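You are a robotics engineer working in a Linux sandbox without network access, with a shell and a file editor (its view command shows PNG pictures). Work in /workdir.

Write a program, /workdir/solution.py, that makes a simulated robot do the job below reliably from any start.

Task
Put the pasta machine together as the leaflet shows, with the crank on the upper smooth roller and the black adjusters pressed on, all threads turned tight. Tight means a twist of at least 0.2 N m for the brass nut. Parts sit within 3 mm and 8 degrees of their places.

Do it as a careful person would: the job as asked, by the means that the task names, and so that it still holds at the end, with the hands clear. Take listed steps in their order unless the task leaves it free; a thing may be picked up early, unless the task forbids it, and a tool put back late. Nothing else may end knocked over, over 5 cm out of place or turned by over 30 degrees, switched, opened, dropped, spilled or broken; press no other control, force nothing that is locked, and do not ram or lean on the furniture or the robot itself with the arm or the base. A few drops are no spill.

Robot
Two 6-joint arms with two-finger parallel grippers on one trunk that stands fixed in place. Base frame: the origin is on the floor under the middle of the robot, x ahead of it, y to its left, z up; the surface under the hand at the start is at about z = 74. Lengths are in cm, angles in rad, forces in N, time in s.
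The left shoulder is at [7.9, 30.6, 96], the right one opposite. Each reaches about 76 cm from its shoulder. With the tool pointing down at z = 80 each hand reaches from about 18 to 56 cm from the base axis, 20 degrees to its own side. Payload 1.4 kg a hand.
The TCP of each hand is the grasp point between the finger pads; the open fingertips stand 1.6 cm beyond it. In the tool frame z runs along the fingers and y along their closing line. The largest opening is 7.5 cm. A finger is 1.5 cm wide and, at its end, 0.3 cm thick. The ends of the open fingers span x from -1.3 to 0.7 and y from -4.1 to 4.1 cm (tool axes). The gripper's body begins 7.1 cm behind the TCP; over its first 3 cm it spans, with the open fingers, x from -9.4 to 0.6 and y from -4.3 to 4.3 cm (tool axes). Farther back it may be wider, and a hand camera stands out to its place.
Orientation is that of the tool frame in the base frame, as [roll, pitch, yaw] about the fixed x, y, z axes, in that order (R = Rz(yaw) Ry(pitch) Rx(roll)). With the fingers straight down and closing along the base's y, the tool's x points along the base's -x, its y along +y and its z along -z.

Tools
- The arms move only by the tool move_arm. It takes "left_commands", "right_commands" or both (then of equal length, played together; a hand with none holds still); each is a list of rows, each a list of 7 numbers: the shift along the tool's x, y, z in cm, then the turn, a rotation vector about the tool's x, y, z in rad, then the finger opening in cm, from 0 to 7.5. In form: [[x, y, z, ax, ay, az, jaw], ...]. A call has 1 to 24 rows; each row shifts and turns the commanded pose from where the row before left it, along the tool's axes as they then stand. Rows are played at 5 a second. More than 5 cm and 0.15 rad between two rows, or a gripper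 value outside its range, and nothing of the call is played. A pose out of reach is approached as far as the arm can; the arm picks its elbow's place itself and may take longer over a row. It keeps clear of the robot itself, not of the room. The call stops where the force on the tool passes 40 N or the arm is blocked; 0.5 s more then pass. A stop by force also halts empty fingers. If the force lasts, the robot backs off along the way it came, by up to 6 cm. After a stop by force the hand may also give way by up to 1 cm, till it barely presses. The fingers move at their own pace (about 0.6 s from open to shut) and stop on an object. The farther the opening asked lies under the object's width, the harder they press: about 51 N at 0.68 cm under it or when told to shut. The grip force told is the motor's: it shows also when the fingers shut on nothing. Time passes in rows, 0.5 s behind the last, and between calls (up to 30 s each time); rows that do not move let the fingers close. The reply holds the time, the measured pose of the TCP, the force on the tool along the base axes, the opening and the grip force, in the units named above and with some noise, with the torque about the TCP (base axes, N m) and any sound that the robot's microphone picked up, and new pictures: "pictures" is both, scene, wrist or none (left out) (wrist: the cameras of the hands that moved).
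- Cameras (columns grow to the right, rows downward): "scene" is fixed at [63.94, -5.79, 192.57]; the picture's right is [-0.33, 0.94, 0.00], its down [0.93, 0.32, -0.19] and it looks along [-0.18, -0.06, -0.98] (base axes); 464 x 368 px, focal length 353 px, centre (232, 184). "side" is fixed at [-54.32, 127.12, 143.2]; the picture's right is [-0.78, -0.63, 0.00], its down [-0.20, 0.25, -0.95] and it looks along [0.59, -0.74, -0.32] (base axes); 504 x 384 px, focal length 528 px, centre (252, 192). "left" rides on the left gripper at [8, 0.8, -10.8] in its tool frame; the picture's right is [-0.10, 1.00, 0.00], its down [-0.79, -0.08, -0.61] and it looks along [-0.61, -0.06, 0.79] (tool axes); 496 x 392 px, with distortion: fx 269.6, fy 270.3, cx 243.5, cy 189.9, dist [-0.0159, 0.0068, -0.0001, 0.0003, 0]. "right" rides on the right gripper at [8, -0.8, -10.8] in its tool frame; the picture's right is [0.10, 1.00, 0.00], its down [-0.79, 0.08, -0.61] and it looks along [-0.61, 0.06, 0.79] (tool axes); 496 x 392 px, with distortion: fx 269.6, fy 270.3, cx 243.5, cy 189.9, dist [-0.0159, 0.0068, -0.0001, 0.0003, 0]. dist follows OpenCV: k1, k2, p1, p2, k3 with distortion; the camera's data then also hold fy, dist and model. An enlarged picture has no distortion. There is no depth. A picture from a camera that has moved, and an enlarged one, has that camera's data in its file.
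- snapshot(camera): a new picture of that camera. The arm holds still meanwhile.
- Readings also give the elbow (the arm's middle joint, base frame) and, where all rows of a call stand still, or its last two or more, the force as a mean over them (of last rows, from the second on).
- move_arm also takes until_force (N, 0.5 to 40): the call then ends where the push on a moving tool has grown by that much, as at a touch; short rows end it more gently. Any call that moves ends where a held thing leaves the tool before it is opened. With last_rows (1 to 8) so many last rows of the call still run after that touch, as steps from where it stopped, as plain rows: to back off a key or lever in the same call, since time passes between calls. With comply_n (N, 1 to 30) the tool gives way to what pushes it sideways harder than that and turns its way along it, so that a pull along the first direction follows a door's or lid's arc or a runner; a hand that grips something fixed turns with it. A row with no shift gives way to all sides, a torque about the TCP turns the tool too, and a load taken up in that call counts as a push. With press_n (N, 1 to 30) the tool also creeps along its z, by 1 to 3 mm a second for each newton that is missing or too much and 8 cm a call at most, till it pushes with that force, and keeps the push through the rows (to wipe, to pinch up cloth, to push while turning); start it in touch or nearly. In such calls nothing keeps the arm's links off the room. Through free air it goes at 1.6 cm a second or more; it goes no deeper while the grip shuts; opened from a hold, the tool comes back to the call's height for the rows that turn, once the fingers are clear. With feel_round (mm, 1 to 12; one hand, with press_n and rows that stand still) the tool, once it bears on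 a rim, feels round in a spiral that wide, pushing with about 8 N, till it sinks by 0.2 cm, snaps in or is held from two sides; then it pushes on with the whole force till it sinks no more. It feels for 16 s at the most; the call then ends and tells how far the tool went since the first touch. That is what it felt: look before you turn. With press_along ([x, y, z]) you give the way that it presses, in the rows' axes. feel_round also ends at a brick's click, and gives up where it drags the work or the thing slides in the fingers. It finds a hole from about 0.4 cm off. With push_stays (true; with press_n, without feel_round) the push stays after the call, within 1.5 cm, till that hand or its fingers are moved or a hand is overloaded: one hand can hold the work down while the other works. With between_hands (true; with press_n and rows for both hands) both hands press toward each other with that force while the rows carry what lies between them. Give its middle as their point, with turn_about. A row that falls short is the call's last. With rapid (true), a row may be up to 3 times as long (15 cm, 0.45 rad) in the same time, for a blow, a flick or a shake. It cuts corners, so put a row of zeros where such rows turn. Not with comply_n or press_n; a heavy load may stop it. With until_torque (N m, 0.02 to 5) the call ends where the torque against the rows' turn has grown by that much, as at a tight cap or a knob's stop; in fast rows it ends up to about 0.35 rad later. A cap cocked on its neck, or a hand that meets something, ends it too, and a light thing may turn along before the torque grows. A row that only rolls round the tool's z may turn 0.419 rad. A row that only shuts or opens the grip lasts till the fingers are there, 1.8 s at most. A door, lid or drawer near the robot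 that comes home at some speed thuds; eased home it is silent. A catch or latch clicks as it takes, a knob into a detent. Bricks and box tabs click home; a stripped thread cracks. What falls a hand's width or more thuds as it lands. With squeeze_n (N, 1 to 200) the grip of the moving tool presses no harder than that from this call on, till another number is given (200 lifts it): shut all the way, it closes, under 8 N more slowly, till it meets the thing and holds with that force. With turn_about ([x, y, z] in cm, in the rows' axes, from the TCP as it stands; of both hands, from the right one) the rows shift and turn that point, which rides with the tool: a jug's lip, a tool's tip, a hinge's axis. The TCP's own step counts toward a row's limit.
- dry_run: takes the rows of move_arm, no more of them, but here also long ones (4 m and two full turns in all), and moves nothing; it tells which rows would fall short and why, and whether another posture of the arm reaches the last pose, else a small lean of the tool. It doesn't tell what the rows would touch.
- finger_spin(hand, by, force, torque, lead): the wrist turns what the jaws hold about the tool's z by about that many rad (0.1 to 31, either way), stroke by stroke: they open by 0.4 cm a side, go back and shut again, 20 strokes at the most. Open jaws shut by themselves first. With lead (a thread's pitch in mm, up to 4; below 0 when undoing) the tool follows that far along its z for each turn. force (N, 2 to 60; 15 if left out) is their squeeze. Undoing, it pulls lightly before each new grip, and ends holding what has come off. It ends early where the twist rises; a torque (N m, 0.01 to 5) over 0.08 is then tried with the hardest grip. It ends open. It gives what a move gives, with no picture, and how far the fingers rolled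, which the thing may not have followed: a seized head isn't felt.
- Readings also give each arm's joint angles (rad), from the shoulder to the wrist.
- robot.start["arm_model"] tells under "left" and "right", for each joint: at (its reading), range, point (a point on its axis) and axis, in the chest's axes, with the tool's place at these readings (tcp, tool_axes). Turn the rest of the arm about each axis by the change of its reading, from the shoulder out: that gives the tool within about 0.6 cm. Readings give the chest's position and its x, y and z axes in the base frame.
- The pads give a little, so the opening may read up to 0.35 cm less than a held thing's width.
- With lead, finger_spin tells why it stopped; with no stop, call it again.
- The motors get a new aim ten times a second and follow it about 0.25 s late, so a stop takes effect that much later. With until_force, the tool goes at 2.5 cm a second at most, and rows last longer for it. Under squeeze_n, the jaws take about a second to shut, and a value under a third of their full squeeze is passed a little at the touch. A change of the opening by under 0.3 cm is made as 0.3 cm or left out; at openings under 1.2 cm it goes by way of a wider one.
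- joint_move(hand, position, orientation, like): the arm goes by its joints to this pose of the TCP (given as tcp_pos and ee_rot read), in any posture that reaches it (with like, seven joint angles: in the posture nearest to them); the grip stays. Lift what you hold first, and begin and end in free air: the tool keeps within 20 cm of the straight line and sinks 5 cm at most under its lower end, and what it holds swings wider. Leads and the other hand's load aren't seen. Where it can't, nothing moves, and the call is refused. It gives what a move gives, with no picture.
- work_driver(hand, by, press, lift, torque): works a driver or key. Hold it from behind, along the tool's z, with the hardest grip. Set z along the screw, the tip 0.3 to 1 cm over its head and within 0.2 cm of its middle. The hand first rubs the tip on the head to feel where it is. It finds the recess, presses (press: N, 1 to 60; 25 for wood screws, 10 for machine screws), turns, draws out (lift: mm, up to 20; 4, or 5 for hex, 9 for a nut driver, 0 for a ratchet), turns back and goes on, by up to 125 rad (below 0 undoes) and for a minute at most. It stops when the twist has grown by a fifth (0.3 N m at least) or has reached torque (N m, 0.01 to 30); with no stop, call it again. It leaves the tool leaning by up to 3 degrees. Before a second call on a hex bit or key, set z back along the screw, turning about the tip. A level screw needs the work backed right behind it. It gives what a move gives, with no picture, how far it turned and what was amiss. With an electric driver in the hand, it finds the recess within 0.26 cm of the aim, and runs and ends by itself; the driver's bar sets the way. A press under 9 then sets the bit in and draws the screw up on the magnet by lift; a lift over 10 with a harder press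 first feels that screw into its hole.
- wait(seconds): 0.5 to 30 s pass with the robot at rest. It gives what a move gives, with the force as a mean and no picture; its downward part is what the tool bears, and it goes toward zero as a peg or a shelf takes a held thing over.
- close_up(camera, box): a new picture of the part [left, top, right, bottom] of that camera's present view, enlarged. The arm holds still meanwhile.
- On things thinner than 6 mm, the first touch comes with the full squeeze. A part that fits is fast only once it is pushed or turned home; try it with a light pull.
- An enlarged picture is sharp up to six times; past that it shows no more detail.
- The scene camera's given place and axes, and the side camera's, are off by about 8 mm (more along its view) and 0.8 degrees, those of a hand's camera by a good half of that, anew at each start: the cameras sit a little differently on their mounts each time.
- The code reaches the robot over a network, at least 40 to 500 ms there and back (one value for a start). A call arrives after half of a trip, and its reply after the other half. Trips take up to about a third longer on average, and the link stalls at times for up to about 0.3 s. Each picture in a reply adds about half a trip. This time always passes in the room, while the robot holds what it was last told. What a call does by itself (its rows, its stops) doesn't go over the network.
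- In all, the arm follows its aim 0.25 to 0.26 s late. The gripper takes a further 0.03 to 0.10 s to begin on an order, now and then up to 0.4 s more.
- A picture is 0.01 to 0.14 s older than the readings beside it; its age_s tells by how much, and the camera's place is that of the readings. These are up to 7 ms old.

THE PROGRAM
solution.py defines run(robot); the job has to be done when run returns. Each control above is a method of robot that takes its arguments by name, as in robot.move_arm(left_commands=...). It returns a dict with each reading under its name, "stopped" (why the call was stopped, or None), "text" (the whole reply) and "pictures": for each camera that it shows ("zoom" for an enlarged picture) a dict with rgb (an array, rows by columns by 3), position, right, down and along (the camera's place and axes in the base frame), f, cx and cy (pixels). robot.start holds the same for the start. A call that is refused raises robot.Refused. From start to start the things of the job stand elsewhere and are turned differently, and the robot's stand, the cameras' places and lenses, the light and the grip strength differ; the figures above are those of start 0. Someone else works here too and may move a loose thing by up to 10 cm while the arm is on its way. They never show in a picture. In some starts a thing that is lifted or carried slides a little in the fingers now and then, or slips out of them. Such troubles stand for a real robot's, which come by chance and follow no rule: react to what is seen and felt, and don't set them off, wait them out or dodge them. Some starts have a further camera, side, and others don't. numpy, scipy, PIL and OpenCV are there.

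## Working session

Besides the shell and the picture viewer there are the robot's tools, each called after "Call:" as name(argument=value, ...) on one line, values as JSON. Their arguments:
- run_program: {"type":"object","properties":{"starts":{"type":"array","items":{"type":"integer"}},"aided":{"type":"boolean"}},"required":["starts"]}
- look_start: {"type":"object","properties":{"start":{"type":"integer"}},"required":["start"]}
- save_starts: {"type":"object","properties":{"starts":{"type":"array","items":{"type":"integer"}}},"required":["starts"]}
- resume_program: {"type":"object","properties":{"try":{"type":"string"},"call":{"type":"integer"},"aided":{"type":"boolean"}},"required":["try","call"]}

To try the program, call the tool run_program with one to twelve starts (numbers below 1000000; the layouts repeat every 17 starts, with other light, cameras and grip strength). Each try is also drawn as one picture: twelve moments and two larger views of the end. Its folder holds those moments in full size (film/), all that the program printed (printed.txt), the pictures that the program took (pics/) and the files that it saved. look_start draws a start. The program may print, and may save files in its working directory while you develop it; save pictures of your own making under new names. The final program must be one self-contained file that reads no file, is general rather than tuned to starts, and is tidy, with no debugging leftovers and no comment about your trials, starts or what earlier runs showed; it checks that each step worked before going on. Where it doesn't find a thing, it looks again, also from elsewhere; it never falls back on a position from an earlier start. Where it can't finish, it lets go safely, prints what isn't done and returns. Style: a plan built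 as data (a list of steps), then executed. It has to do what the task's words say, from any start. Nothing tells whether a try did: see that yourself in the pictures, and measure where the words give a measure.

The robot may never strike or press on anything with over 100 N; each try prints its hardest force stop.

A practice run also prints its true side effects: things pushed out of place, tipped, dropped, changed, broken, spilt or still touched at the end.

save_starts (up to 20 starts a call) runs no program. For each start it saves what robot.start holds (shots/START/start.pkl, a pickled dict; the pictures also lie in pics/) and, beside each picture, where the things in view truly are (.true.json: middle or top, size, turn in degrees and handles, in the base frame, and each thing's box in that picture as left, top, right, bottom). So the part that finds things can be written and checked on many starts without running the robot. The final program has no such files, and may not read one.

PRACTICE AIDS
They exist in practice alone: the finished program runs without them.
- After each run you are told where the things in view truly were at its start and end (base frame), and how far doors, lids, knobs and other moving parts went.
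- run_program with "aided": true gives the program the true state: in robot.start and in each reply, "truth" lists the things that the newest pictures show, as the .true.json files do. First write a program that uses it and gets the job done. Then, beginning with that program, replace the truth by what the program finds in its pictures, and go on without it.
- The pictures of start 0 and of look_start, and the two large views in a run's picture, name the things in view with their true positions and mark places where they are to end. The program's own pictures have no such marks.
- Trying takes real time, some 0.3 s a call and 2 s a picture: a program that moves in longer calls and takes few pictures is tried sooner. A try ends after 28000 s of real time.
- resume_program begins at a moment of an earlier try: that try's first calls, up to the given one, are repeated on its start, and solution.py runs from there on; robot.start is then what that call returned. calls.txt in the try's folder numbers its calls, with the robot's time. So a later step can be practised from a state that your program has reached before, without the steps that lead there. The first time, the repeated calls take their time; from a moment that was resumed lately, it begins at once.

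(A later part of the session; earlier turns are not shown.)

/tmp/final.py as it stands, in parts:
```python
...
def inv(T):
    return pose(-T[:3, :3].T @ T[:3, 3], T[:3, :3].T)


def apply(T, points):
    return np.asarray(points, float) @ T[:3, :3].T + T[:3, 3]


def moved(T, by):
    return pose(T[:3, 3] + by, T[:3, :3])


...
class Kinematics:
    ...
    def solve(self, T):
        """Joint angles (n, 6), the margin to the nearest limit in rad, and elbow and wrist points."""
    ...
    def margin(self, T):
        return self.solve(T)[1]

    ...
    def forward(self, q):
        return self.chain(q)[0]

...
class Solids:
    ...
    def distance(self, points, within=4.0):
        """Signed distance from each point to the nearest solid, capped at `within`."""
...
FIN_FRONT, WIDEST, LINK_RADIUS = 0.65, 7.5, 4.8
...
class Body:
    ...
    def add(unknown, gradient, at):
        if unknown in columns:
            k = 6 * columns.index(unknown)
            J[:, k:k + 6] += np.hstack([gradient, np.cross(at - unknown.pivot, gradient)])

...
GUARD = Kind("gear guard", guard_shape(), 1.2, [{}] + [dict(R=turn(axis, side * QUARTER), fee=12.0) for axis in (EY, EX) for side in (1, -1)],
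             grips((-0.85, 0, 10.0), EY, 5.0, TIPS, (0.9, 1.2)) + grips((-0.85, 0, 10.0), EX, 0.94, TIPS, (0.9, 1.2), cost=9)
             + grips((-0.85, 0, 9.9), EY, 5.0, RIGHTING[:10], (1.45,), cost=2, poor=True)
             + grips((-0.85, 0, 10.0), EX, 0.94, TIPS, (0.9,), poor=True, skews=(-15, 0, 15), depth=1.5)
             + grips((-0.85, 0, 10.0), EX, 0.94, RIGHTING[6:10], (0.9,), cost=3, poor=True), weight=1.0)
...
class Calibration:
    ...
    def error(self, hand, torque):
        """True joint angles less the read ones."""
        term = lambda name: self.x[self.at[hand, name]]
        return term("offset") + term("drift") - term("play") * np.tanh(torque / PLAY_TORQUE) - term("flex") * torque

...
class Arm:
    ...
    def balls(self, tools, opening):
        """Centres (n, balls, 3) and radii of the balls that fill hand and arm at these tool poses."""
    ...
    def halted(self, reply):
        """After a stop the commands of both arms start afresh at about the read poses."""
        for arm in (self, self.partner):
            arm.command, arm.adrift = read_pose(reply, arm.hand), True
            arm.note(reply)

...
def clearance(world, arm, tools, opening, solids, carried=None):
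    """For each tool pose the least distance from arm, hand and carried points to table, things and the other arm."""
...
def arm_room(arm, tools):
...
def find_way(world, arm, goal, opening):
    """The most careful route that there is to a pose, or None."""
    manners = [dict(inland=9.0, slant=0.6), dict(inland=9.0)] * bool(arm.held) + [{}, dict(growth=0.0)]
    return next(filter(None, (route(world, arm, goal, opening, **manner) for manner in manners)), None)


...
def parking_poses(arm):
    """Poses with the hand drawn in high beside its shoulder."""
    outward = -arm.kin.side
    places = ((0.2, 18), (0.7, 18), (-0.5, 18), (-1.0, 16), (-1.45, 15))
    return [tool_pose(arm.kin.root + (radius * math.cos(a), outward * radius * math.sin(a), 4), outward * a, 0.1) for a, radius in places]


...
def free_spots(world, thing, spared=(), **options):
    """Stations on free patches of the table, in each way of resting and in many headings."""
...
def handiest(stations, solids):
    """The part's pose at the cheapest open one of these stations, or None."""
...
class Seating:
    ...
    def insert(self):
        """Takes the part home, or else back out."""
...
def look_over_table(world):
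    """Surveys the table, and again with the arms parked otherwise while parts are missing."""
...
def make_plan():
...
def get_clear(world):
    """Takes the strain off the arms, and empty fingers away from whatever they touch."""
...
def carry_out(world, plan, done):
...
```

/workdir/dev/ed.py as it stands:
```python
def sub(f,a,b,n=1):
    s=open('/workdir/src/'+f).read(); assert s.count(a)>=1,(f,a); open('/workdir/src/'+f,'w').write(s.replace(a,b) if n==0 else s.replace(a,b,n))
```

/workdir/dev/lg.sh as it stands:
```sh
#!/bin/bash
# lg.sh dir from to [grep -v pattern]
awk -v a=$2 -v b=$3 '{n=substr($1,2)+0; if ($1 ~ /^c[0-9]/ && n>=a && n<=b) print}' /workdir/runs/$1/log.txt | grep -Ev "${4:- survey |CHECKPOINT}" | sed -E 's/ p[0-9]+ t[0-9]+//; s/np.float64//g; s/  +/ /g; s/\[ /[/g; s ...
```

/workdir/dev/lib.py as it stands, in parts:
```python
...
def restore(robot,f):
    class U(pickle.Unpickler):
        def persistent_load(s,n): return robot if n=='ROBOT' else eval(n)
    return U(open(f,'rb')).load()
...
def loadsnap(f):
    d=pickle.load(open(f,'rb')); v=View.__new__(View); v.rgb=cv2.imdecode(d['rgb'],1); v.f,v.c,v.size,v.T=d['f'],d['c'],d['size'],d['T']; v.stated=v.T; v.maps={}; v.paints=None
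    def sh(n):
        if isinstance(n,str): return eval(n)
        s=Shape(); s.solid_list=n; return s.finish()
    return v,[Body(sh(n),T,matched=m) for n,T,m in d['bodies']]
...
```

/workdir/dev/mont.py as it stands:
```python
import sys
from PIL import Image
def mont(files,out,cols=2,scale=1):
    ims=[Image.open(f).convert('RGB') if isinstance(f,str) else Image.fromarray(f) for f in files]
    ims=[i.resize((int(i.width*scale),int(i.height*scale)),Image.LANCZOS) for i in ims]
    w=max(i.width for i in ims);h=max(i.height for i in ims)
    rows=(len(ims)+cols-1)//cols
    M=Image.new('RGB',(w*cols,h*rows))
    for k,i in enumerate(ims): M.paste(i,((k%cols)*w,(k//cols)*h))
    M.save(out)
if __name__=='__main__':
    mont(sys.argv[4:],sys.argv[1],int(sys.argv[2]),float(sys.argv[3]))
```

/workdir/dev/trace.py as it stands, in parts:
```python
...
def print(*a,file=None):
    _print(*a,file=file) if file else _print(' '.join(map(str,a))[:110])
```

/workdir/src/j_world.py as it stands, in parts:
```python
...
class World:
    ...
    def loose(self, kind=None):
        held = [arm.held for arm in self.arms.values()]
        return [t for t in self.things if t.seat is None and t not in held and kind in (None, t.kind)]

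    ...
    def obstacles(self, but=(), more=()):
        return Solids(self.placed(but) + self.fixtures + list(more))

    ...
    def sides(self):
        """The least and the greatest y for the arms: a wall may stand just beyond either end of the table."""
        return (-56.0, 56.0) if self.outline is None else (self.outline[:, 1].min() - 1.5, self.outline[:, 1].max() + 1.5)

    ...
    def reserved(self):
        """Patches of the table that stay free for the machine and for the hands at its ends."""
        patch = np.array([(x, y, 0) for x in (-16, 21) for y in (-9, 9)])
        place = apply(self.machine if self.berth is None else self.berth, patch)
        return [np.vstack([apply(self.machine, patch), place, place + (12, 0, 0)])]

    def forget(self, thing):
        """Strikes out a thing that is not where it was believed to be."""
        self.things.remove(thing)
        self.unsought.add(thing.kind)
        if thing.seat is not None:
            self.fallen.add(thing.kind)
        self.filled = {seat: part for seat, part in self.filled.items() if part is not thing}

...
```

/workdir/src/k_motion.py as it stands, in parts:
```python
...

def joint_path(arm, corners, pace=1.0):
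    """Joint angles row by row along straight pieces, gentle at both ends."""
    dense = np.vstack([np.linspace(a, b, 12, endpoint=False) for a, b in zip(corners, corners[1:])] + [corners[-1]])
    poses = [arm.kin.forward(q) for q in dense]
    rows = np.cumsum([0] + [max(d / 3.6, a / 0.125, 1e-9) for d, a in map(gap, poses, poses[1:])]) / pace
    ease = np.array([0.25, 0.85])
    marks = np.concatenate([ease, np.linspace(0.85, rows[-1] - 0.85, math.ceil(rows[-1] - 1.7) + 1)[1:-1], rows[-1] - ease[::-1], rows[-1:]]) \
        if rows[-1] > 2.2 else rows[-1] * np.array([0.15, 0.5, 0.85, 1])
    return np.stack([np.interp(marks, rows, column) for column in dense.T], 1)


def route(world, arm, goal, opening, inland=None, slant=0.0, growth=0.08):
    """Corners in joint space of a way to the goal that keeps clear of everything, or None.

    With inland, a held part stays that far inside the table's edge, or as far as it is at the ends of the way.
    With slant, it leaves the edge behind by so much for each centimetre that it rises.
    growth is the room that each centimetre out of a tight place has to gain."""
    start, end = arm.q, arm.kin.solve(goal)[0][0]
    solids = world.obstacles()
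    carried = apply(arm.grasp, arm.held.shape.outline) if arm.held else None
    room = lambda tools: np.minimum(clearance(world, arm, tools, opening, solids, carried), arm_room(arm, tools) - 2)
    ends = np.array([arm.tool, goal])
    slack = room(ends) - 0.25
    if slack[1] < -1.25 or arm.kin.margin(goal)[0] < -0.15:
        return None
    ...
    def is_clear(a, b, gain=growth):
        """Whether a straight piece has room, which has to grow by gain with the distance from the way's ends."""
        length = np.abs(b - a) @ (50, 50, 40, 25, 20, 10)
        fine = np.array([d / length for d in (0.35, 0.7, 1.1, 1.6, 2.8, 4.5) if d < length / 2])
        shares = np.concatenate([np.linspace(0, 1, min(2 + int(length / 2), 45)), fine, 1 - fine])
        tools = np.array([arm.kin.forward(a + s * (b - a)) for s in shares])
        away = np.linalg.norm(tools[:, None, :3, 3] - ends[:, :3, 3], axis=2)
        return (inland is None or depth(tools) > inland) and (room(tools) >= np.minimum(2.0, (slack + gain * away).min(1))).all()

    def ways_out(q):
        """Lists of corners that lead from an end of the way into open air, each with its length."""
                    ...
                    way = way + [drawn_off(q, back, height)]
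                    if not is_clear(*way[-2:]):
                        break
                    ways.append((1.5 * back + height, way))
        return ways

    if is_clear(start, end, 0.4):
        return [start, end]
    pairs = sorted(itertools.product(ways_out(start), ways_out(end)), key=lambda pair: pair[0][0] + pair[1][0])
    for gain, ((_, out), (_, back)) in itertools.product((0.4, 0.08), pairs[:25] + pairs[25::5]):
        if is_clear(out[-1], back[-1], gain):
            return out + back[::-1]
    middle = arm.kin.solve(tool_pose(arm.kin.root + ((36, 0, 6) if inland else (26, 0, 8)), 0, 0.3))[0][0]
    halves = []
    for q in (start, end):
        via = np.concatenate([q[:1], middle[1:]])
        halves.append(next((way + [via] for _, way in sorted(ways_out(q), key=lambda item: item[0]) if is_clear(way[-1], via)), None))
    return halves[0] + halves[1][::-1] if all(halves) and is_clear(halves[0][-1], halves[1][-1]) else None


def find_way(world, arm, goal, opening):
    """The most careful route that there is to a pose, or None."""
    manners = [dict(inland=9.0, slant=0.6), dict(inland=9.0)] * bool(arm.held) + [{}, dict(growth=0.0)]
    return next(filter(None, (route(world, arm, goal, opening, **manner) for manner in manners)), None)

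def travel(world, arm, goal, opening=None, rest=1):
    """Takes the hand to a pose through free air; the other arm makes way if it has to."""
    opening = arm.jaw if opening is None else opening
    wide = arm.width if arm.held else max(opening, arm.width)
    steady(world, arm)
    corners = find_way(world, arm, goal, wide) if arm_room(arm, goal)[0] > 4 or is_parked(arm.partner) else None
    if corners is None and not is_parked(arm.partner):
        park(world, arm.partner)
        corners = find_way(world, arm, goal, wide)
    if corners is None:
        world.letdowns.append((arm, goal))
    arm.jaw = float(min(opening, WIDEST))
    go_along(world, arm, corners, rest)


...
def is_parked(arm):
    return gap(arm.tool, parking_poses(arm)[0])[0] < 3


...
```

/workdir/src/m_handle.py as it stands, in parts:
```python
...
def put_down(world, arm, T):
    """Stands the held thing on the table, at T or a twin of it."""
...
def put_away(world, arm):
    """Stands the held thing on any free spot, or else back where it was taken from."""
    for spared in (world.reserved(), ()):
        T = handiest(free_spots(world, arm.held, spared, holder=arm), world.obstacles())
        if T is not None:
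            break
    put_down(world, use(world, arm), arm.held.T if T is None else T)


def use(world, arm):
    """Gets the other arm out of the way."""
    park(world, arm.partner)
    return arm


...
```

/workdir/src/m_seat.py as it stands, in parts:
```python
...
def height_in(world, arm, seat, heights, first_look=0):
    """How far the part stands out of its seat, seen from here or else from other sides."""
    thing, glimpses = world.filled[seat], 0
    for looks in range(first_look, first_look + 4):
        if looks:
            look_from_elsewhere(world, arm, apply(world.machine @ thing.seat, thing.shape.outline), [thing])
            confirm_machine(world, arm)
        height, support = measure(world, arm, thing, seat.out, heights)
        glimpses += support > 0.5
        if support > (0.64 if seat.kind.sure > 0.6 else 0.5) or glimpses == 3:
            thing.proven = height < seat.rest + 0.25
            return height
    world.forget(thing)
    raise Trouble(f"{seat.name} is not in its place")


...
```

View /workdir/runs/067_start136/film.png

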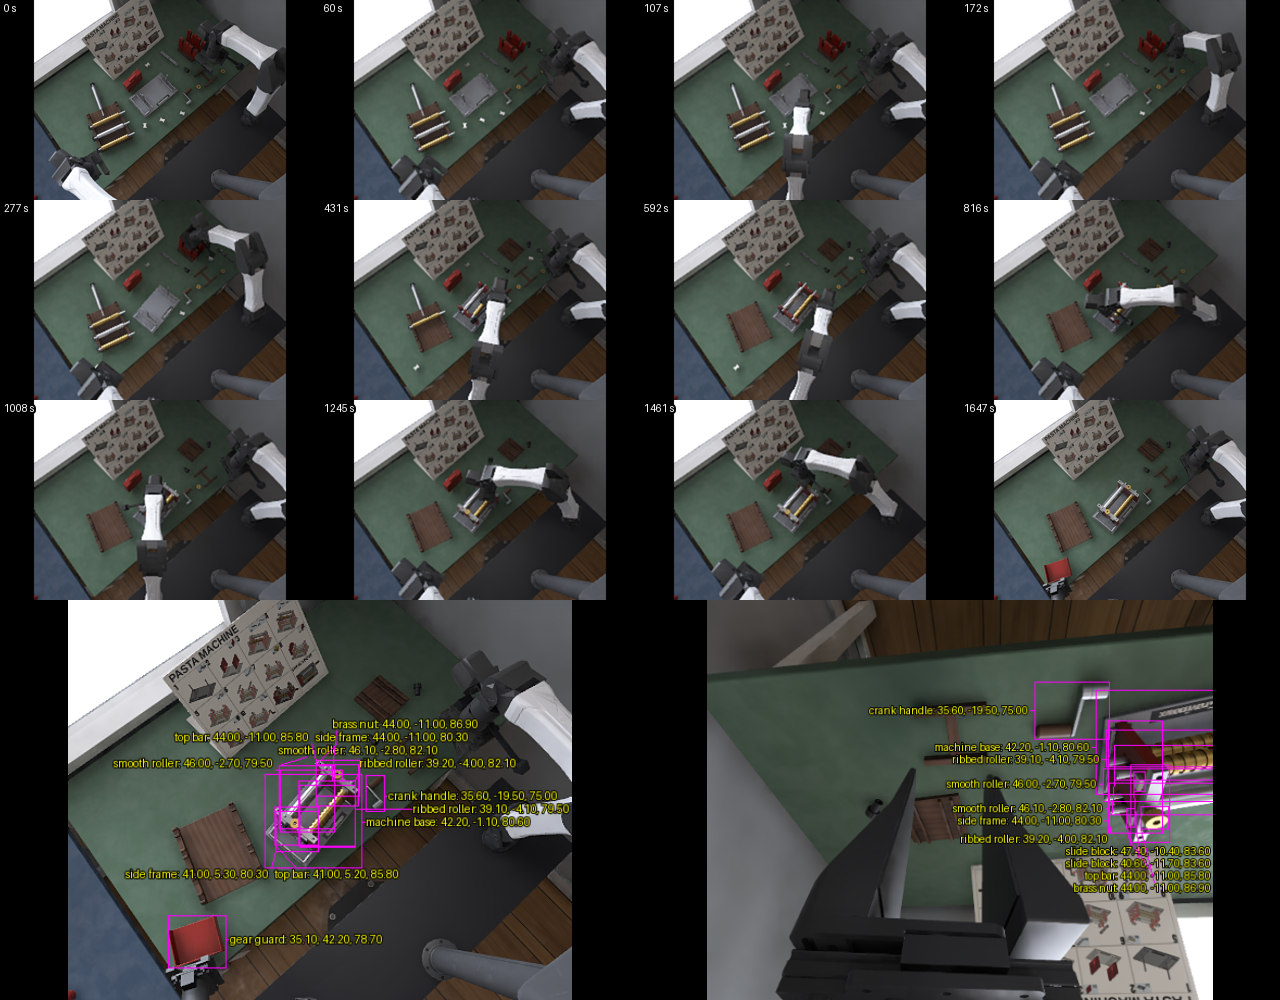

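```bash
cd /workdir/dev; cat > /tmp/dbg.py <<'E'
import sys; sys.path.insert(0,'/workdir/dev')
import lib
from lib import *
w=restore(None,'/workdir/runs/067_start136/state_744.pkl')
print('sides',w.sides)
v,B=loadsnap('/workdir/runs/067_start136/ov/0798_held.pkl')
arm=w.arms['left']; g=w.loose(GUARD)[0]
tool=v.T@inv(arm.mount)
q=arm.kin.solve(tool)[0][0]
arm.read=q-w.calibration.error('left',arm.torque); arm.width=4.94; arm.jaw=0
o=w.arms['right']; o.read=o.kin.solve(parking_poses(o)[0])[0][0]
print(arm.tool, arm.q, arm.kin.limits.T, arm.kin.margin(arm.tool))
arm.held=g; arm.hold=inv(v.T)@B[0].T; arm.load=1; arm.gripped=min(GUARD.grips,key=lambda x:np.linalg.norm(x.T-inv(arm.grasp)))
print('grip',arm.gripped.T,arm.gripped.poor)
g.T=moved(B[0].T,(0,0,-2.8))
solids=w.obstacles(); carried=apply(arm.grasp,g.shape.outline)
print('room',clearance(w,arm,arm.tool,4.94,solids,carried),clearance(w,arm,arm.tool,4.94,solids), 'own',)
for h in (1,2,4,8,13,19):
    T=moved(arm.tool,(0,0,h)); print(h,arm.kin.margin(T),clearance(w,arm,T,4.94,solids,carried),clearance(w,arm,T,4.94,solids),arm.kin.solve(T)[0][0])
T=handiest(free_spots(w,g,w.reserved(),holder=arm),solids); print(T)
tool=T@inv(arm.grasp); goal=moved(tool,(0,0,2.5)); print('goal',goal,arm.kin.solve(goal)[0][0],clearance(w,arm,goal,4.94,solids,carried),clearance(w,arm,goal,4.94,solids))
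print(find_way(w,arm,goal,4.94))
pickle.dump(0,open('/tmp/0','wb'))
E
python3 /tmp/dbg.py
```

```text
sides (np.float32(-72.47426), np.float32(53.365852))
[[-0.591  0.396  0.703 29.957]
 [ 0.261  0.918 -0.298 43.684]
 [-0.763  0.007 -0.646 78.329]
 [ 0.     0.     0.     1.   ]] [-0.866  0.249  2.637 -0.084  0.755 -1.129] [[-2.583 -1.536  0.035 -1.536  0.035 -2.059]
 [ 3.019  2.059  3.054  1.536  3.107  2.059]] [0.417]
grip [[-0.743  0.    -0.669 -0.047]
 [ 0.     1.     0.     0.   ]
 [ 0.669  0.    -0.743 10.892]
 [ 0.     0.     0.     1.   ]] False
room [1.71] [1.71] own
1 [0.426] [1.71] [1.71] [-0.866  0.201  2.628 -0.027  0.755 -1.129]
2 [0.437] [1.71] [1.71] [-0.866  0.155  2.618  0.03   0.755 -1.129]
4 [0.464] [1.71] [1.71] [-0.866  0.07   2.59   0.142  0.755 -1.129]
8 [0.541] [1.71] [1.71] [-0.866 -0.069  2.514  0.358  0.755 -1.129]
13 [0.671] [1.71] [1.71] [-0.866 -0.185  2.384  0.603  0.755 -1.129]
19 [0.671] [1.71] [1.71] [-0.866 -0.25   2.187  0.865  0.755 -1.129]
[[-0.     1.     0.    41.   ]
 [-1.    -0.     0.    40.5  ]
 [ 0.     0.     1.    74.054]
 [ 0.     0.     0.     1.   ]]
goal [[-0.001  1.     0.005 41.004]
 [ 0.765 -0.003  0.644 40.569]
 [ 0.644  0.004 -0.765 87.496]
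 [ 0.     0.     0.     1.   ]] [ 0.1    0.51   1.903  0.806  2.267 -1.444] [2.2] [2.95]
None
```

```bash
cd /workdir; n=$(grep -m1 "STEP fit the side frame at the crank" runs/067_start130/log.txt | cut -d' ' -f1 | tr -d c); bash dev/lg.sh 067_start130 $n $((n+420)) "survey|sight|move|held|rivals|closing" | cut -c1-160 | head -70
```

```text
c147 CHECKPOINT 3 real 208 cpu 38
c147 STEP gather the far parts
c147 CHECKPOINT 4 real 212 cpu 42
c147 STEP fit the side frame at the crank end
c149 thing side frame score .91 [.51 -.32 -.01] turn .5 [54.25 -35.88 79.6]
c149 pick right side frame off .62 .5 room 1.87 margin 1.00
c160 approach room [.25 2.95] [.87 .87] [.55 .01 13.86] [-.9 -.48 .4]
c172 measure side frame support .87 seen 165 [-0. -0. .27] [.55 -.46 -.34]
c180 in touch [.11 -.03 .44] [-1.06 -.42 .02]
c183 in touch [-.06 -.19 .33] [-.59 -.3 -.47]
c186 in touch [-.09 -.2 .32] [-.52 -.24 -.39]
c189 in touch [-.01 -.15 .3] [-.51 -.29 -.29]
c198 measure side frame support .80 seen 174 [.01 -0. .28] [.74 .13 .68]
c211 measure side frame support .79 seen 161 [.01 -0. .31] [.49 .13 .53]
c219 TROUBLE the side frame at the crank end does not go home 
c220 STEP fit the side frame at the crank end
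c225 approach room [.24 2.95] [.85 .85] [.19 -.26 13.74] [-.82 -.73 -.36]
c237 measure side frame support .85 seen 161 [.01 -0. .3] [.57 -.23 -0.]
c249 measure side frame support .89 seen 166 [-0. -0. .3] [.53 -.35 -.35]
c262 measure side frame support .88 seen 129 [-0. -0. .29] [.53 -.17 -.25]
c271 TROUBLE the side frame at the crank end does not go home 
c277 put side frame [-.27 -.02 -.05]
c307 STEP fit the side frame at the crank end
c310 thing side frame score .89 [.29 -.74 -.26] turn .5 [54.18 -29.31 79.35]
c310 pick right side frame off .81 .5 room 2.81 margin .96
c322 approach room [.28 2.95] [.86 .86] [.38 .35 13.53] [0. -.62 .71]
c334 measure side frame support .85 seen 162 [-0. -0. .26] [.43 -.35 -.49]
c346 measure side frame support .88 seen 162 [-.01 -0. .27] [.55 -.47 -.57]
c358 measure side frame support .89 seen 164 [.02 -0. .28] [.37 -.21 -.23]
c367 TROUBLE the side frame at the crank end does not go home 
c374 put side frame [-.05 .11 .04]
c403 STEP fit the side frame at the crank end
c405 thing side frame score .89 [.18 -.68 -1.01] turn 1.0 [58.76 -47.85 78.48]
c405 pick right side frame off 1.23 1.0 room 2.95 margin .84
c422 approach room [.29 2.95] [.87 .87] [.95 .49 13.6] [-.85 -1.01 .94]
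c432 in touch [.09 -.24 1.07] [-.66 -.31 -.07]
c439 measure side frame support .78 seen 170 [.01 -0. .21] [.76 -.13 -.27]
c439 CHECKPOINT 5 real 703 cpu 77
c439 STEP fit the side frame at the guard end
c441 thing side frame score .86 [.33 -.1 -.84] turn .5 [58.73 -20.86 78.74]
c441 pick right side frame off .91 .5 room 2.95 margin 1.01
c450 approach room [.23 2.95] [1.12 .85] [.44 .04 13.41] [-.51 .17 .32]
c453 in touch [.6 -.97 12.06] [-.45 -1.23 .6]
c466 measure side frame support .81 seen 243 [-.02 -.01 -.07] [.66 -.46 -.09]
c466 CHECKPOINT 6 real 760 cpu 79
c466 STEP fit the lower smooth roller
c469 lifted .87 .64
c469 thing smooth roller score .87 [.09 .22 -1.17] turn 2.1 [60.25 29.34 74.37]
c469 pick left smooth roller off 1.19 2.1 room .24 margin .65
c483 approach room [2.47 2.95] [1.2 1.04] [-.39 .11 7.11] [-.19 .12 -.45]
c485 in touch [-.15 -.27 5.5] [-.25 .76 -.14]
c495 measure smooth roller support .84 seen 122 [0. -.02 .05] [0. .28 .14]
c495 CHECKPOINT 7 real 810 cpu 83
c495 STEP fit the lower ribbed roller
c499 thing ribbed roller score .79 [-.17 .06 1.06] turn 2.1 [33.36 27.27 77.01]
c499 pick left ribbed roller off 1.08 2.1 room .78 margin .25
c509 approach room [1.21 2.95] [1.07 1.07] [.02 .33 7.5] [.38 -.18 -.09]
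c511 in touch [-.55 -.13 6.13] [-.84 1.49 -1.26]
c519 measure ribbed roller support .89 seen 78 [0. -.02 .21] [0. -.29 .29]
c519 CHECKPOINT 8 real 857 cpu 88
c519 STEP fit the upper smooth roller
c523 thing smooth roller score .81 [-.4 .33 .3] turn 1.9 [39.87 27.7 76.22]
c523 pick left smooth roller off .60 1.9 room .93 margin .54
c532 approach room [.51 2.95] [.67 .55] [-.06 -.19 5.43] [-.69 .01 1.3]
c540 measure smooth roller support .66 seen 156 [0. .01 -0.] [0. -.07 .66]
c540 CHECKPOINT 9 real 897 cpu 91
c540 STEP fit the upper ribbed roller
c544 thing ribbed roller score .88 [-.05 .09 .35] turn 2.5 [46.35 27.64 76.24]
c544 pick left ribbed roller off .36 2.5 room .82 margin .38
c556 approach room [.62 2.95] [.6 .47] [.01 .15 4.86] [.22 -.25 -.23]
```

```bash
cd /workdir/dev; cat >> /tmp/dbg.py <<'E'
def parts(T):
    c,r=arm.balls(T,4.94); p=apply(T,carried)
    own=np.linalg.norm(p[:,None]-c[0,r==LINK_RADIUS][None,:5],axis=2).min()-LINK_RADIUS-1
    k=(w.sides[1]-c[0,:,1]-r).argmin()
    return 'wall %.1f (ball %d of %d) floor %.1f/%.1f own %.1f sol %.1f/%.1f'%((w.sides[1]-c[0,:,1]-r).min(),k,len(r),(c[0,:,2]-w.level-r).min(),p[:,2].min()-w.level,own,(solids.distance(c[0],8)-r).min(),solids.distance(p).min())
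for h in (0,13):
    a=arm.kin.solve(moved(arm.tool,(0,0,h)))[0][0]; b=arm.kin.solve(moved(goal,(0,0,h*.6)))[0][0]
    print(h)
    for s in np.linspace(0,1,9):
        T=arm.kin.forward(a+s*(b-a)); print('  ',s,T[:3,3],parts(T),arm_room(arm,T))
E
python3 /tmp/dbg.py | tail -20; cd ..; python3 dev/mont.py /tmp/m.jpg 2 1.2 runs/067_start130/ov/0172_measure.jpg runs/067_start130/ov/0237_measure.jpg runs/067_start130/ov/0466_measure.jpg runs/067_start130/ov/0439_measure.jpg
```

```text
0
   0.0 [29.957 43.684 78.329] wall 1.7 (ball 97 of 109) floor 2.8/2.7 own 25.8 sol 3.2/3.7 [51.514]
   0.125 [30.638 43.926 77.152] wall 0.6 (ball 97 of 109) floor 1.4/-0.7 own 27.0 sol 3.2/3.6 [51.495]
   0.25 [31.311 44.145 76.597] wall -0.1 (ball 97 of 109) floor 0.7/-3.3 own 27.8 sol 3.2/4.0 [51.428]
   0.375 [32.108 44.332 76.725] wall -0.3 (ball 97 of 109) floor 0.7/-5.1 own 28.1 sol 3.2/4.0 [51.313]
   0.5 [33.157 44.416 77.565] wall 0.2 (ball 97 of 109) floor 1.6/-5.8 own 28.0 sol 3.2/4.0 [51.147]
   0.625 [34.56  44.268 79.115] wall 1.6 (ball 97 of 109) floor 3.1/-5.4 own 27.6 sol 3.2/4.0 [50.933]
   0.75 [36.364 43.712 81.337] wall 4.0 (ball 97 of 109) floor 5.3/-3.9 own 27.0 sol 3.2/4.0 [50.671]
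   0.875 [38.547 42.547 84.163] wall 7.6 (ball 97 of 109) floor 8.3/-1.2 own 26.4 sol 3.2/4.0 [50.365]
   1.0 [41.004 40.569 87.496] wall 11.3 (ball 37 of 109) floor 11.7/2.5 own 26.0 sol 3.2/3.8 [49.906]
13
   0.0 [29.957 43.684 91.329] wall 1.7 (ball 97 of 109) floor 15.8/15.7 own 20.8 sol 3.2/4.0 [47.236]
   0.125 [30.486 43.785 90.101] wall 0.8 (ball 97 of 109) floor 14.3/12.3 own 21.4 sol 3.2/4.0 [48.789]
   0.25 [31.03  43.942 89.317] wall 0.1 (ball 97 of 109) floor 13.4/9.4 own 21.7 sol 3.2/4.0 [50.082]
   0.375 [31.738 44.128 89.042] wall -0.1 (ball 97 of 109) floor 13.1/7.2 own 21.8 sol 3.2/4.0 [50.462]
   0.5 [32.75  44.252 89.307] wall 0.3 (ball 97 of 109) floor 13.3/5.9 own 21.9 sol 3.2/4.0 [50.552]
   0.625 [34.173 44.164 90.112] wall 1.7 (ball 97 of 109) floor 14.1/5.6 own 22.1 sol 3.2/4.0 [50.556]
   0.75 [36.056 43.669 91.426] wall 4.0 (ball 97 of 109) floor 15.4/6.2 own 22.4 sol 3.2/4.0 [50.472]
   0.875 [38.371 42.543 93.184] wall 7.6 (ball 97 of 109) floor 17.3/7.8 own 22.9 sol 3.2/4.0 [50.3]
   1.0 [41.004 40.569 95.296] wall 11.3 (ball 37 of 109) floor 19.5/10.3 own 23.4 sol 3.2/4.0 [49.871]
```

View /tmp/m.jpg

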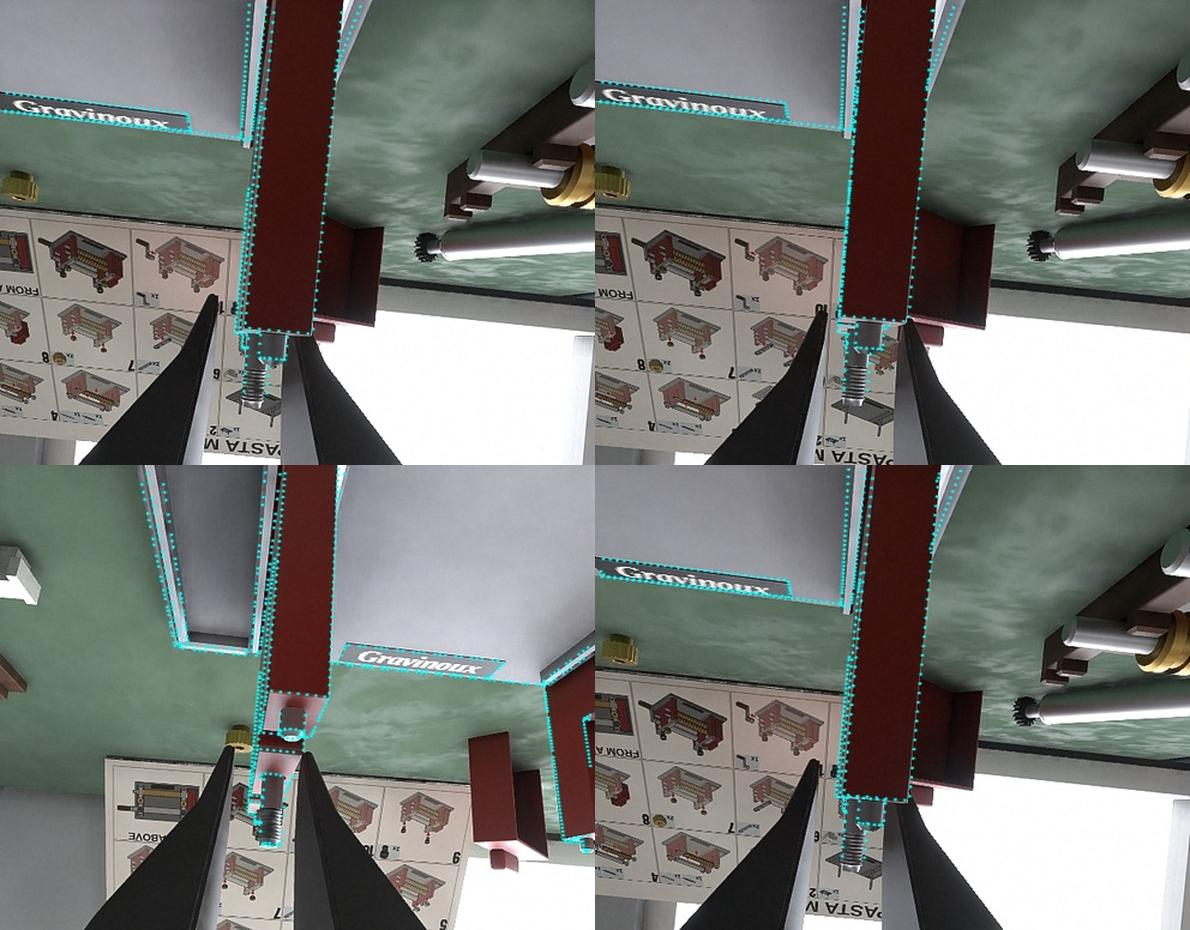

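```bash
cd /workdir/dev; python3 - <<'E'
from ed import sub
sub('m_seat.py','''    """How far the part stands out of its seat, seen from here or else from other sides."""''','''    """How far the part stands out of its seat, seen from here or else from other sides; a narrow miss takes a second look."""''')
sub('m_seat.py','''        if support > (0.64 if seat.kind.sure > 0.6 else 0.5) or glimpses == 3:''','''        is_narrow = not looks and 0.25 <= height - seat.rest < 0.45
        if support > (0.64 if seat.kind.sure > 0.6 else 0.5) and not is_narrow or glimpses == 3:''')
sub('k_motion.py','''def route(world, arm, goal, opening, inland=None, slant=0.0, growth=0.08):''','''def joint_travel(a, b):
    """About how far the arm's parts go between two postures."""
    return np.abs(b - a) @ (50, 50, 40, 25, 20, 10)


def branch_out(trees, postures, is_clear):
    """Grows two trees of ways toward given postures in turn, till a clear piece joins them; gives the whole way, or None."""
    nearest = lambda tree, q: min(tree, key=lambda way: joint_travel(way[-1], q))
    for k, target in enumerate(postures):
        way = nearest(trees[k % 2], target)
        tips = (way[-1] + share * (target - way[-1]) for share in (1, 0.5, 0.2))
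        tip = next((q for q in tips if is_clear(way[-1], q)), None)
        if tip is not None:
            trees[k % 2].append(way + [tip])
            other = nearest(trees[1 - k % 2], tip)
            if is_clear(tip, other[-1]):
                return (way + [tip] + other[::-1])[::-1 if k % 2 else 1]
    return None


def route(world, arm, goal, opening, inland=None, slant=0.0, growth=0.08, detours=0):''')
sub('k_motion.py','''    growth is the room that each centimetre out of a tight place has to gain."""''','''    growth is the room that each centimetre out of a tight place has to gain; detours counts the random postures to try."""''')
sub('k_motion.py','''        length = np.abs(b - a) @ (50, 50, 40, 25, 20, 10)
''','''        length = joint_travel(a, b)
''')
sub('k_motion.py','''    pairs = sorted(itertools.product(ways_out(start), ways_out(end)), key=lambda pair: pair[0][0] + pair[1][0])
''','''    exits = [sorted(ways_out(q), key=lambda item: item[0]) for q in (start, end)]
    pairs = sorted(itertools.product(*exits), key=lambda pair: pair[0][0] + pair[1][0])
''')
sub('k_motion.py','''    for q in (start, end):
        via = np.concatenate([q[:1], middle[1:]])
        halves.append(next((way + [via] for _, way in sorted(ways_out(q), key=lambda item: item[0]) if is_clear(way[-1], via)), None))
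    return halves[0] + halves[1][::-1] if all(halves) and is_clear(halves[0][-1], halves[1][-1]) else None


def find_way(world, arm, goal, opening):
    """The most careful route that there is to a pose, or None."""
    manners = [dict(inland=9.0, slant=0.6), dict(inland=9.0)] * bool(arm.held) + [{}, dict(growth=0.0)]
''','''    for q, ways in zip((start, end), exits):
        via = np.concatenate([q[:1], middle[1:]])
        halves.append(next((way + [via] for _, way in ways if is_clear(way[-1], via)), None))
    if all(halves) and is_clear(halves[0][-1], halves[1][-1]):
        return halves[0] + halves[1][::-1]
    random = np.random.default_rng(int(arm.reply["time"]))
    postures = random.dirichlet((0.5, 0.5, 1), detours) @ (start, end, middle) + random.normal(0, 0.3, (detours, 6))
    return branch_out([[way for _, way in ways] for ways in exits], np.clip(postures, *(arm.kin.limits + (0.4, -0.3)).T), is_clear)


def find_way(world, arm, goal, opening, detours=200):
    """The most careful route that there is to a pose, or None."""
    manners = [dict(inland=9.0, slant=0.6), dict(inland=9.0)] * bool(arm.held) + [dict(detours=detours), dict(growth=0.0, detours=detours)]
''')
sub('k_motion.py','''    corners = find_way(world, arm, goal, wide) if arm_room(arm, goal)[0] > 4 or is_parked(arm.partner) else None
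    if corners is None and not is_parked(arm.partner):
''','''    corners = find_way(world, arm, goal, wide, 0) if arm_room(arm, goal)[0] > 4 else None
    if corners is None:
''')
sub('m_handle.py','''            break
    put_down(world, use(world, arm), arm.held.T if T is None else T)
''','''            try:
                return put_down(world, use(world, arm), T)
            except NoWay:
                continue
    put_down(world, arm, arm.held.T)
''')
E
sed -i '/^def parts/,$d' /tmp/dbg.py; cat >> /tmp/dbg.py <<'E'
for t in range(8):
    arm.reply=dict(arm.reply,time=t); t0=time.time(); r=find_way(w,arm,goal,4.94)
    print(t,'%.1fs'%(time.time()-t0), None if r is None else [arm.kin.forward(q)[:3,3].round().tolist() for q in r])
E
python3 /tmp/dbg.py | tail -8; grep -n "def travel" -A16 ../src/k_motion.py; cat t_way.py | head -30
```

```text
0 4.0s [[30.0, 44.0, 78.0], [27.0, 45.0, 87.0], [28.0, 46.0, 91.0], [30.0, 45.0, 92.0], [35.0, 46.0, 104.0], [39.0, 41.0, 110.0], [41.0, 41.0, 104.0], [41.0, 41.0, 100.0], [41.0, 41.0, 95.0], [41.0, 41.0, 91.0], [41.0, 41.0, 87.0]]
1 6.9s [[30.0, 44.0, 78.0], [32.0, 44.0, 79.0], [25.0, 39.0, 92.0], [30.0, 43.0, 89.0], [32.0, 41.0, 90.0], [32.0, 34.0, 88.0], [28.0, 32.0, 91.0], [36.0, 45.0, 97.0], [41.0, 41.0, 104.0], [41.0, 41.0, 100.0], [41.0, 41.0, 95.0], [41.0, 41.0, 91.0], [41.0, 41.0, 87.0]]
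2 3.3s [[30.0, 44.0, 78.0], [30.0, 39.0, 93.0], [45.0, 42.0, 113.0], [39.0, 41.0, 110.0], [41.0, 41.0, 104.0], [41.0, 41.0, 100.0], [41.0, 41.0, 95.0], [41.0, 41.0, 91.0], [41.0, 41.0, 87.0]]
3 2.9s [[30.0, 44.0, 78.0], [29.0, 45.0, 87.0], [39.0, 40.0, 97.0], [41.0, 41.0, 104.0], [41.0, 41.0, 100.0], [41.0, 41.0, 95.0], [41.0, 41.0, 91.0], [41.0, 41.0, 87.0]]
4 3.2s [[30.0, 44.0, 78.0], [26.0, 39.0, 107.0], [28.0, 24.0, 106.0], [35.0, 37.0, 114.0], [38.0, 37.0, 109.0], [40.0, 36.0, 104.0], [41.0, 36.0, 101.0], [41.0, 36.0, 97.0], [41.0, 36.0, 93.0], [41.0, 41.0, 87.0]]
5 3.8s [[30.0, 44.0, 78.0], [31.0, 44.0, 80.0], [30.0, 26.0, 99.0], [23.0, 29.0, 90.0], [40.0, 36.0, 104.0], [41.0, 36.0, 101.0], [41.0, 36.0, 97.0], [41.0, 36.0, 93.0], [41.0, 41.0, 87.0]]
6 3.4s [[30.0, 44.0, 78.0], [28.0, 42.0, 81.0], [36.0, 43.0, 82.0], [31.0, 35.0, 98.0], [39.0, 41.0, 110.0], [41.0, 41.0, 104.0], [41.0, 41.0, 100.0], [41.0, 41.0, 95.0], [41.0, 41.0, 91.0], [41.0, 41.0, 87.0]]
7 2.8s [[30.0, 44.0, 78.0], [33.0, 26.0, 92.0], [40.0, 43.0, 99.0], [41.0, 41.0, 104.0], [41.0, 41.0, 100.0], [41.0, 41.0, 95.0], [41.0, 41.0, 91.0], [41.0, 41.0, 87.0]]
135:def travel(world, arm, goal, opening=None, rest=1):
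136-    """Takes the hand to a pose through free air; the other arm makes way if it has to."""
137-    opening = arm.jaw if opening is None else opening
138-    wide = arm.width if arm.held else max(opening, arm.width)
139-    steady(world, arm)
140-    corners = find_way(world, arm, goal, wide, 0) if arm_room(arm, goal)[0] > 4 else None
141-    if corners is None:
142-        park(world, arm.partner)
143-        corners = find_way(world, arm, goal, wide)
144-    if corners is None:
145-        world.letdowns.append((arm, goal))
146-    arm.jaw = float(min(opening, WIDEST))
147-    go_along(world, arm, corners, rest)
148-
149-
150-class NoWay(Trouble):
151-    """No route keeps clear of everything."""
from t_plan import *
def setq(arm,T): arm.read=arm.kin.solve(T)[0][0]; arm.torque=np.zeros(6)
def way(w,arm,goal,op):
    manners=[(9.0,0.6),(9.0,0.0),(None,0.0),(None,0,0)][0 if arm.held else 2:]
    for k,m in enumerate(manners):
        r=lib.route(w,arm,goal,op,*m)
        if r is not None: return k
    return None
def trial(L,n,lo=62,hi=71.8):
    w=true_world(L); rng=np.random.default_rng(L); res=[]; bad=[]
    for a in w.arms.values(): a.torque=np.zeros(6)
    for i in range(n):
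        kind=(BLOCK,NUT)[i%2]; thing=w.loose(kind)[0]; T0=thing.T
        floor=Floor(w,w.placed([thing])+w.fixtures[1:])
        for _ in range(4000):
            arm=w.arms[HANDS[rng.integers(2)]]; a=rng.uniform(-.7,.7); p=arm.kin.root+rng.uniform(lo,hi)*np.array([math.cos(a),math.sin(a),0]); p[2]=w.level
            if floor.room(p[None])[0]>3: break
        thing.T=pose(p,rot(EZ*rng.uniform(0,6.28))); chain=plan_move(w,thing,None)
        if chain:
            start,col,spot=chain[0]; arm,T,g=start.choice(col); tool=T@g.T; park_=parking_poses(arm)[0]
            setq(arm,park_); arm.width=7.5; r1=way(w,arm,tool@shift(z=-STAND_OFF),7.5)
            setq(arm,tool@shift(z=-STAND_OFF)); arm.width=g.width+g.slack; r3=way(w,arm,park_,arm.width)
            setq(arm,moved(tool,(0,0,2.8))); arm.held=thing; arm.width=g.width; arm.hold=inv(arm.mount)@inv(g.T)
            goal=moved(spot.choice(col)[1]@g.T,(0,0,2.5)); r2=way(w,arm,goal,g.width)
            res.append((r1,r2,r3))
            if None in res[-1]: bad.append((L,i,arm.hand,tool,g,T,goal,res[-1],kind.name))
            arm.held=None; setq(arm,park_); arm.width=7.5
        else: res.append('-')
        thing.T=T0
    print(L,' '.join(''.join('X' if x is None else str(x) for x in r) for r in res),flush=True)
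```

```bash
cd /workdir/dev; python3 - <<'E'
from ed import sub
sub('k_motion.py','def joint_path(arm, corners, pace=1.0):','def joint_path(arm, corners):')
sub('k_motion.py','''poses[1:])]) / pace
''','''poses[1:])])
''')
E
grep -n "joint_path" ../src/*.py; cd ..; cat > /tmp/x.py <<'E'
def main(robot):
    world=restore(robot,'/workdir/runs/067_start136/state_744.pkl')
    world.forget(world.loose(GUARD)[0]); world.fallen.add(GUARD); world.drops[GUARD]=[(40,38,74.)]
    reply=robot.wait(seconds=0.5)
    world.arms['left'].halted(reply)
    get_clear(world); look_over_table(world)
    plan=make_plan()[:21]; carry_out(world,plan,{plan[k] for k in world._done})
E
python3 dev/build.py dev/trace.py /tmp/x.py
```

```text
../src/k_motion.py:31:def joint_path(arm, corners):
../src/k_motion.py:157:    arrived = arm.follow(joint_path(arm, corners), rest=rest)
```

Call:
resume_program(try="067_start136", call=758, aided=true)

```text
start 136: the program ran to its end; ended at 1652 s after 59 calls; force stops 0; side effects: none; picture: runs/068_start136/film.png
truly, at the start (base frame, cm): machine base middle [49.6, -5.1, 80.6], turned -90.0 degrees; smooth roller middle [48.0, 25.2, 76.6], turned -105.0 degrees; ribbed roller middle [54.3, 23.5, 76.6], turned -105.0 degrees; smooth roller middle [67.7, 20.7, 75.5], turned 164.0 degrees; ribbed roller middle [41.8, 26.8, 76.6], turned -105.0 degrees; slide block middle [38.8, 10.0, 75.0], turned 142.0 degrees; slide block middle [30.7, -9.9, 75.0], turned -149.0 degrees; side frame middle [56.8, -37.5, 79.9], turned -85.0 degrees; top bar middle [40.2, -54.4, 75.1], turned -85.0 degrees; slide block middle [35.0, 0.9, 75.0], turned 29.0 degrees; slide block middle [66.0, -14.1, 75.0], turned 90.0 degrees;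 side frame middle [57.4, -44.5, 79.9], turned -85.0 degrees; top bar middle [61.0, -27.0, 75.1], turned -83.0 degrees; gear guard middle [62.2, -0.8, 79.4], turned 9.0 degrees; crank handle middle [35.6, -19.5, 75.0], turned -92.0 degrees; brass nut middle [36.1, -27.3, 74.9], turned 113.0 degrees
truly, at the end (base frame, cm): machine base middle [42.2, -1.1, 80.6], turned -80.0 degrees; smooth roller middle [46.0, -2.7, 79.5], turned -80.0 degrees; ribbed roller middle [39.2, -4.0, 82.1], turned -80.0 degrees; smooth roller middle [46.1, -2.8, 82.1], turned -80.0 degrees; ribbed roller middle [39.1, -4.1, 79.5], turned -80.0 degrees; slide block middle [47.4, -10.4, 83.6], turned 101.0 degrees; slide block middle [44.5, 5.9, 83.6], turned -80.0 degrees; side frame middle [44.0, -11.0, 80.3], turned -79.0 degrees; top bar middle [41.0, 5.2, 85.8], turned -80.0 degrees; slide block middle [40.6, -11.7, 83.6], turned 101.0 degrees; slide block middle [37.6, 4.6, 83.6], turned 100.0 degrees; side frame middle [41.0, 5.3, 80.3], turned -80.0 degrees; top bar middle [44.0, -11.0, 85.8], turned -80.0 degrees; gear guard middle [40.4, 8.3, 80.6], turned -80.0 degrees; crank handle middle [35.6, -19.5, 75.0], turned -92.0 degrees; brass nut middle [44.0, -11.0, 86.9], turned 154.0 degrees
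the pasta machine is put together
```

```bash
cd /workdir; bash dev/lg.sh 068_start136 0 100 "survey|sight|move" | cut -c1-150 | head -24; cat dev/final.py; python3 dev/final.py /tmp/final.py; sed -n 1,40p /tmp/final.py; python3 -m pyflakes /tmp/final.py 2>&1 | head
```

```text
c18 STEP fit the gear guard
c21 rivals [((.86), 1.0, .0, 2), ((.76), 1.0, .0, 1), ((.86), 1.0, .0, 2), ((.82), 1.0, .0, 2)]
c21 thing gear guard score .86 [.55 .04 -.05] turn .7 [35.03 41.59 75.6]
c21 pick left gear guard off .56 .7 room .06 margin .39
c24 closing [.02 .21 .11]
c28 held gear guard support .88 seen 156 [-.04 -.01 -.12] [.48 1.55 .15] width 4.94
c31 held gear guard support .91 seen 153 [.02 -0. 0.] [.18 -1.31 -.09] width 4.94
c33 put gear guard [-0. -.05 -.11]
c38 rivals [((.9), 1.0, .0, 0)]
c38 thing gear guard score .90 [.21 -.09 -.26] turn .6 [38.19 38.88 79.21]
c38 pick left gear guard off .37 .6 room 2.52 margin .74
c42 closing [.14 -.08 -.03]
c46 held gear guard support .87 seen 350 [.05 -.04 -.04] [.72 .02 -.54] width 4.94
c49 held gear guard support .85 seen 323 [.02 -.01 -0.] [-.03 .1 -.06] width 4.94
c49 approach room [.99 2.95] [.67 .26] [-.42 -.19 11.96] [-.18 .45 .12]
c59 measure gear guard support .78 seen 319 [-.01 -.01 -.04] [.22 .23 .42]
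c59 CHECKPOINT 21 real 1738 cpu 19
c59 END real 1738 cpu 19 rss 271
"""Builds the clean program: the sources without their tracing statements."""
import ast, glob, re, sys
src=''.join(open(f).read().rstrip('\n')+'\n\n\n' for f in sorted(glob.glob('/workdir/src/*.py'))).rstrip('\n')+'\n'
DEBUG={'trace','record','snap','checkpoint','record_view'}
lines=src.split('\n'); drop=set()
def is_debug(n): return isinstance(n,ast.Expr) and isinstance(n.value,ast.Call) and getattr(n.value.func,'id',None) in DEBUG
for n in ast.walk(ast.parse(src)):
    for field in ('body','orelse'):
        b=getattr(n,field,None)
        if isinstance(b,list) and b:
            for s in b:
                if is_debug(s): drop|=set(range(s.lineno-1,s.end_lineno))
            if all(is_debug(s) for s in b):
                if isinstance(n,ast.If) and field=='body' and not n.orelse: drop|=set(range(n.lineno-1,n.end_lineno))
                else: print('EMPTY BODY at',n.lineno,lines[n.lineno-1])
out='\n'.join(l for k,l in enumerate(lines) if k not in drop and l not in ('import time','import traceback'))
tree=ast.parse(out)
for w in DEBUG|{'traceback','time'}:
    for n in ast.walk(tree):
        if isinstance(n,ast.Name) and n.id==w: print('LEFT',w,n.lineno,out.split('\n')[n.lineno-1])
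loads={n.id for n in ast.walk(tree) if isinstance(n,ast.Name) and isinstance(n.ctx,ast.Load)}|{n.attr for n in ast.walk(tree) if isinstance(n,ast.Attribute) and isinstance(n.ctx,ast.Load)}
for n in ast.walk(tree):
    if isinstance(n,(ast.FunctionDef,ast.ClassDef)) and n.name not in loads and not n.name.startswith('__') and n.name!='run': print('UNUSED def',n.name)
    if isinstance(n,ast.Attribute) and isinstance(n.ctx,ast.Store) and n.attr not in loads: print('UNUSED attr',n.attr,n.lineno)
    if isinstance(n,ast.FunctionDef):
        L={m.id for m in ast.walk(n) if isinstance(m,ast.Name) and isinstance(m.ctx,ast.Load)}
        for m in ast.walk(n):
            if isinstance(m,ast.Name) and isinstance(m.ctx,ast.Store) and m.id not in L and m.id!='_': print('UNUSED local',n.name,m.id)
        for a in n.args.args:
            if a.arg not in L and a.arg!='self': print('UNUSED arg',n.name,a.arg)
    if isinstance(n,(ast.Import,ast.ImportFrom)):
        for a in n.names:
            if (a.asname or a.name) not in loads: print('UNUSED import',a.name)
for n in tree.body:
    if isinstance(n,ast.Assign):
        for m in ast.walk(n):
            if isinstance(m,ast.Name) and isinstance(m.ctx,ast.Store) and m.id not in loads and m.id!='_': print('UNUSED global',m.id)
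open(sys.argv[1] if len(sys.argv)>1 else '/workdir/solution.py','w').write(out)
print(out.count('\n'),'lines; longest',max(map(len,out.split('\n'))))
3551 lines; longest 157
"""Assembles the pasta machine with two arms, guided by the scene camera and the hand cameras."""
import copy
import itertools
import math

import cv2
import numpy as np
from scipy import ndimage
from scipy.optimize import linprog
from scipy.spatial.transform import Rotation


class Trouble(Exception):
    """A step did not work out."""


# ---------------------------------------------------------------- poses (4x4 matrices, cm)

HANDS = ("left", "right")
EX, EY, EZ = np.eye(3)
DEG = math.pi / 180


def unit(v):
    v = np.asarray(v, float)
    return v / (np.linalg.norm(v, axis=-1, keepdims=True) + 1e-12)


def rot(vector):
    return cv2.Rodrigues(np.array(vector, float))[0]


def rotvec(R):
    return Rotation.from_matrix(R[:3, :3]).as_rotvec()


def pose(p=(0, 0, 0), R=None):
    T = np.eye(4)
    T[:3, 3] = p
    if R is not None:
python3.13: No module named pyflakes
```

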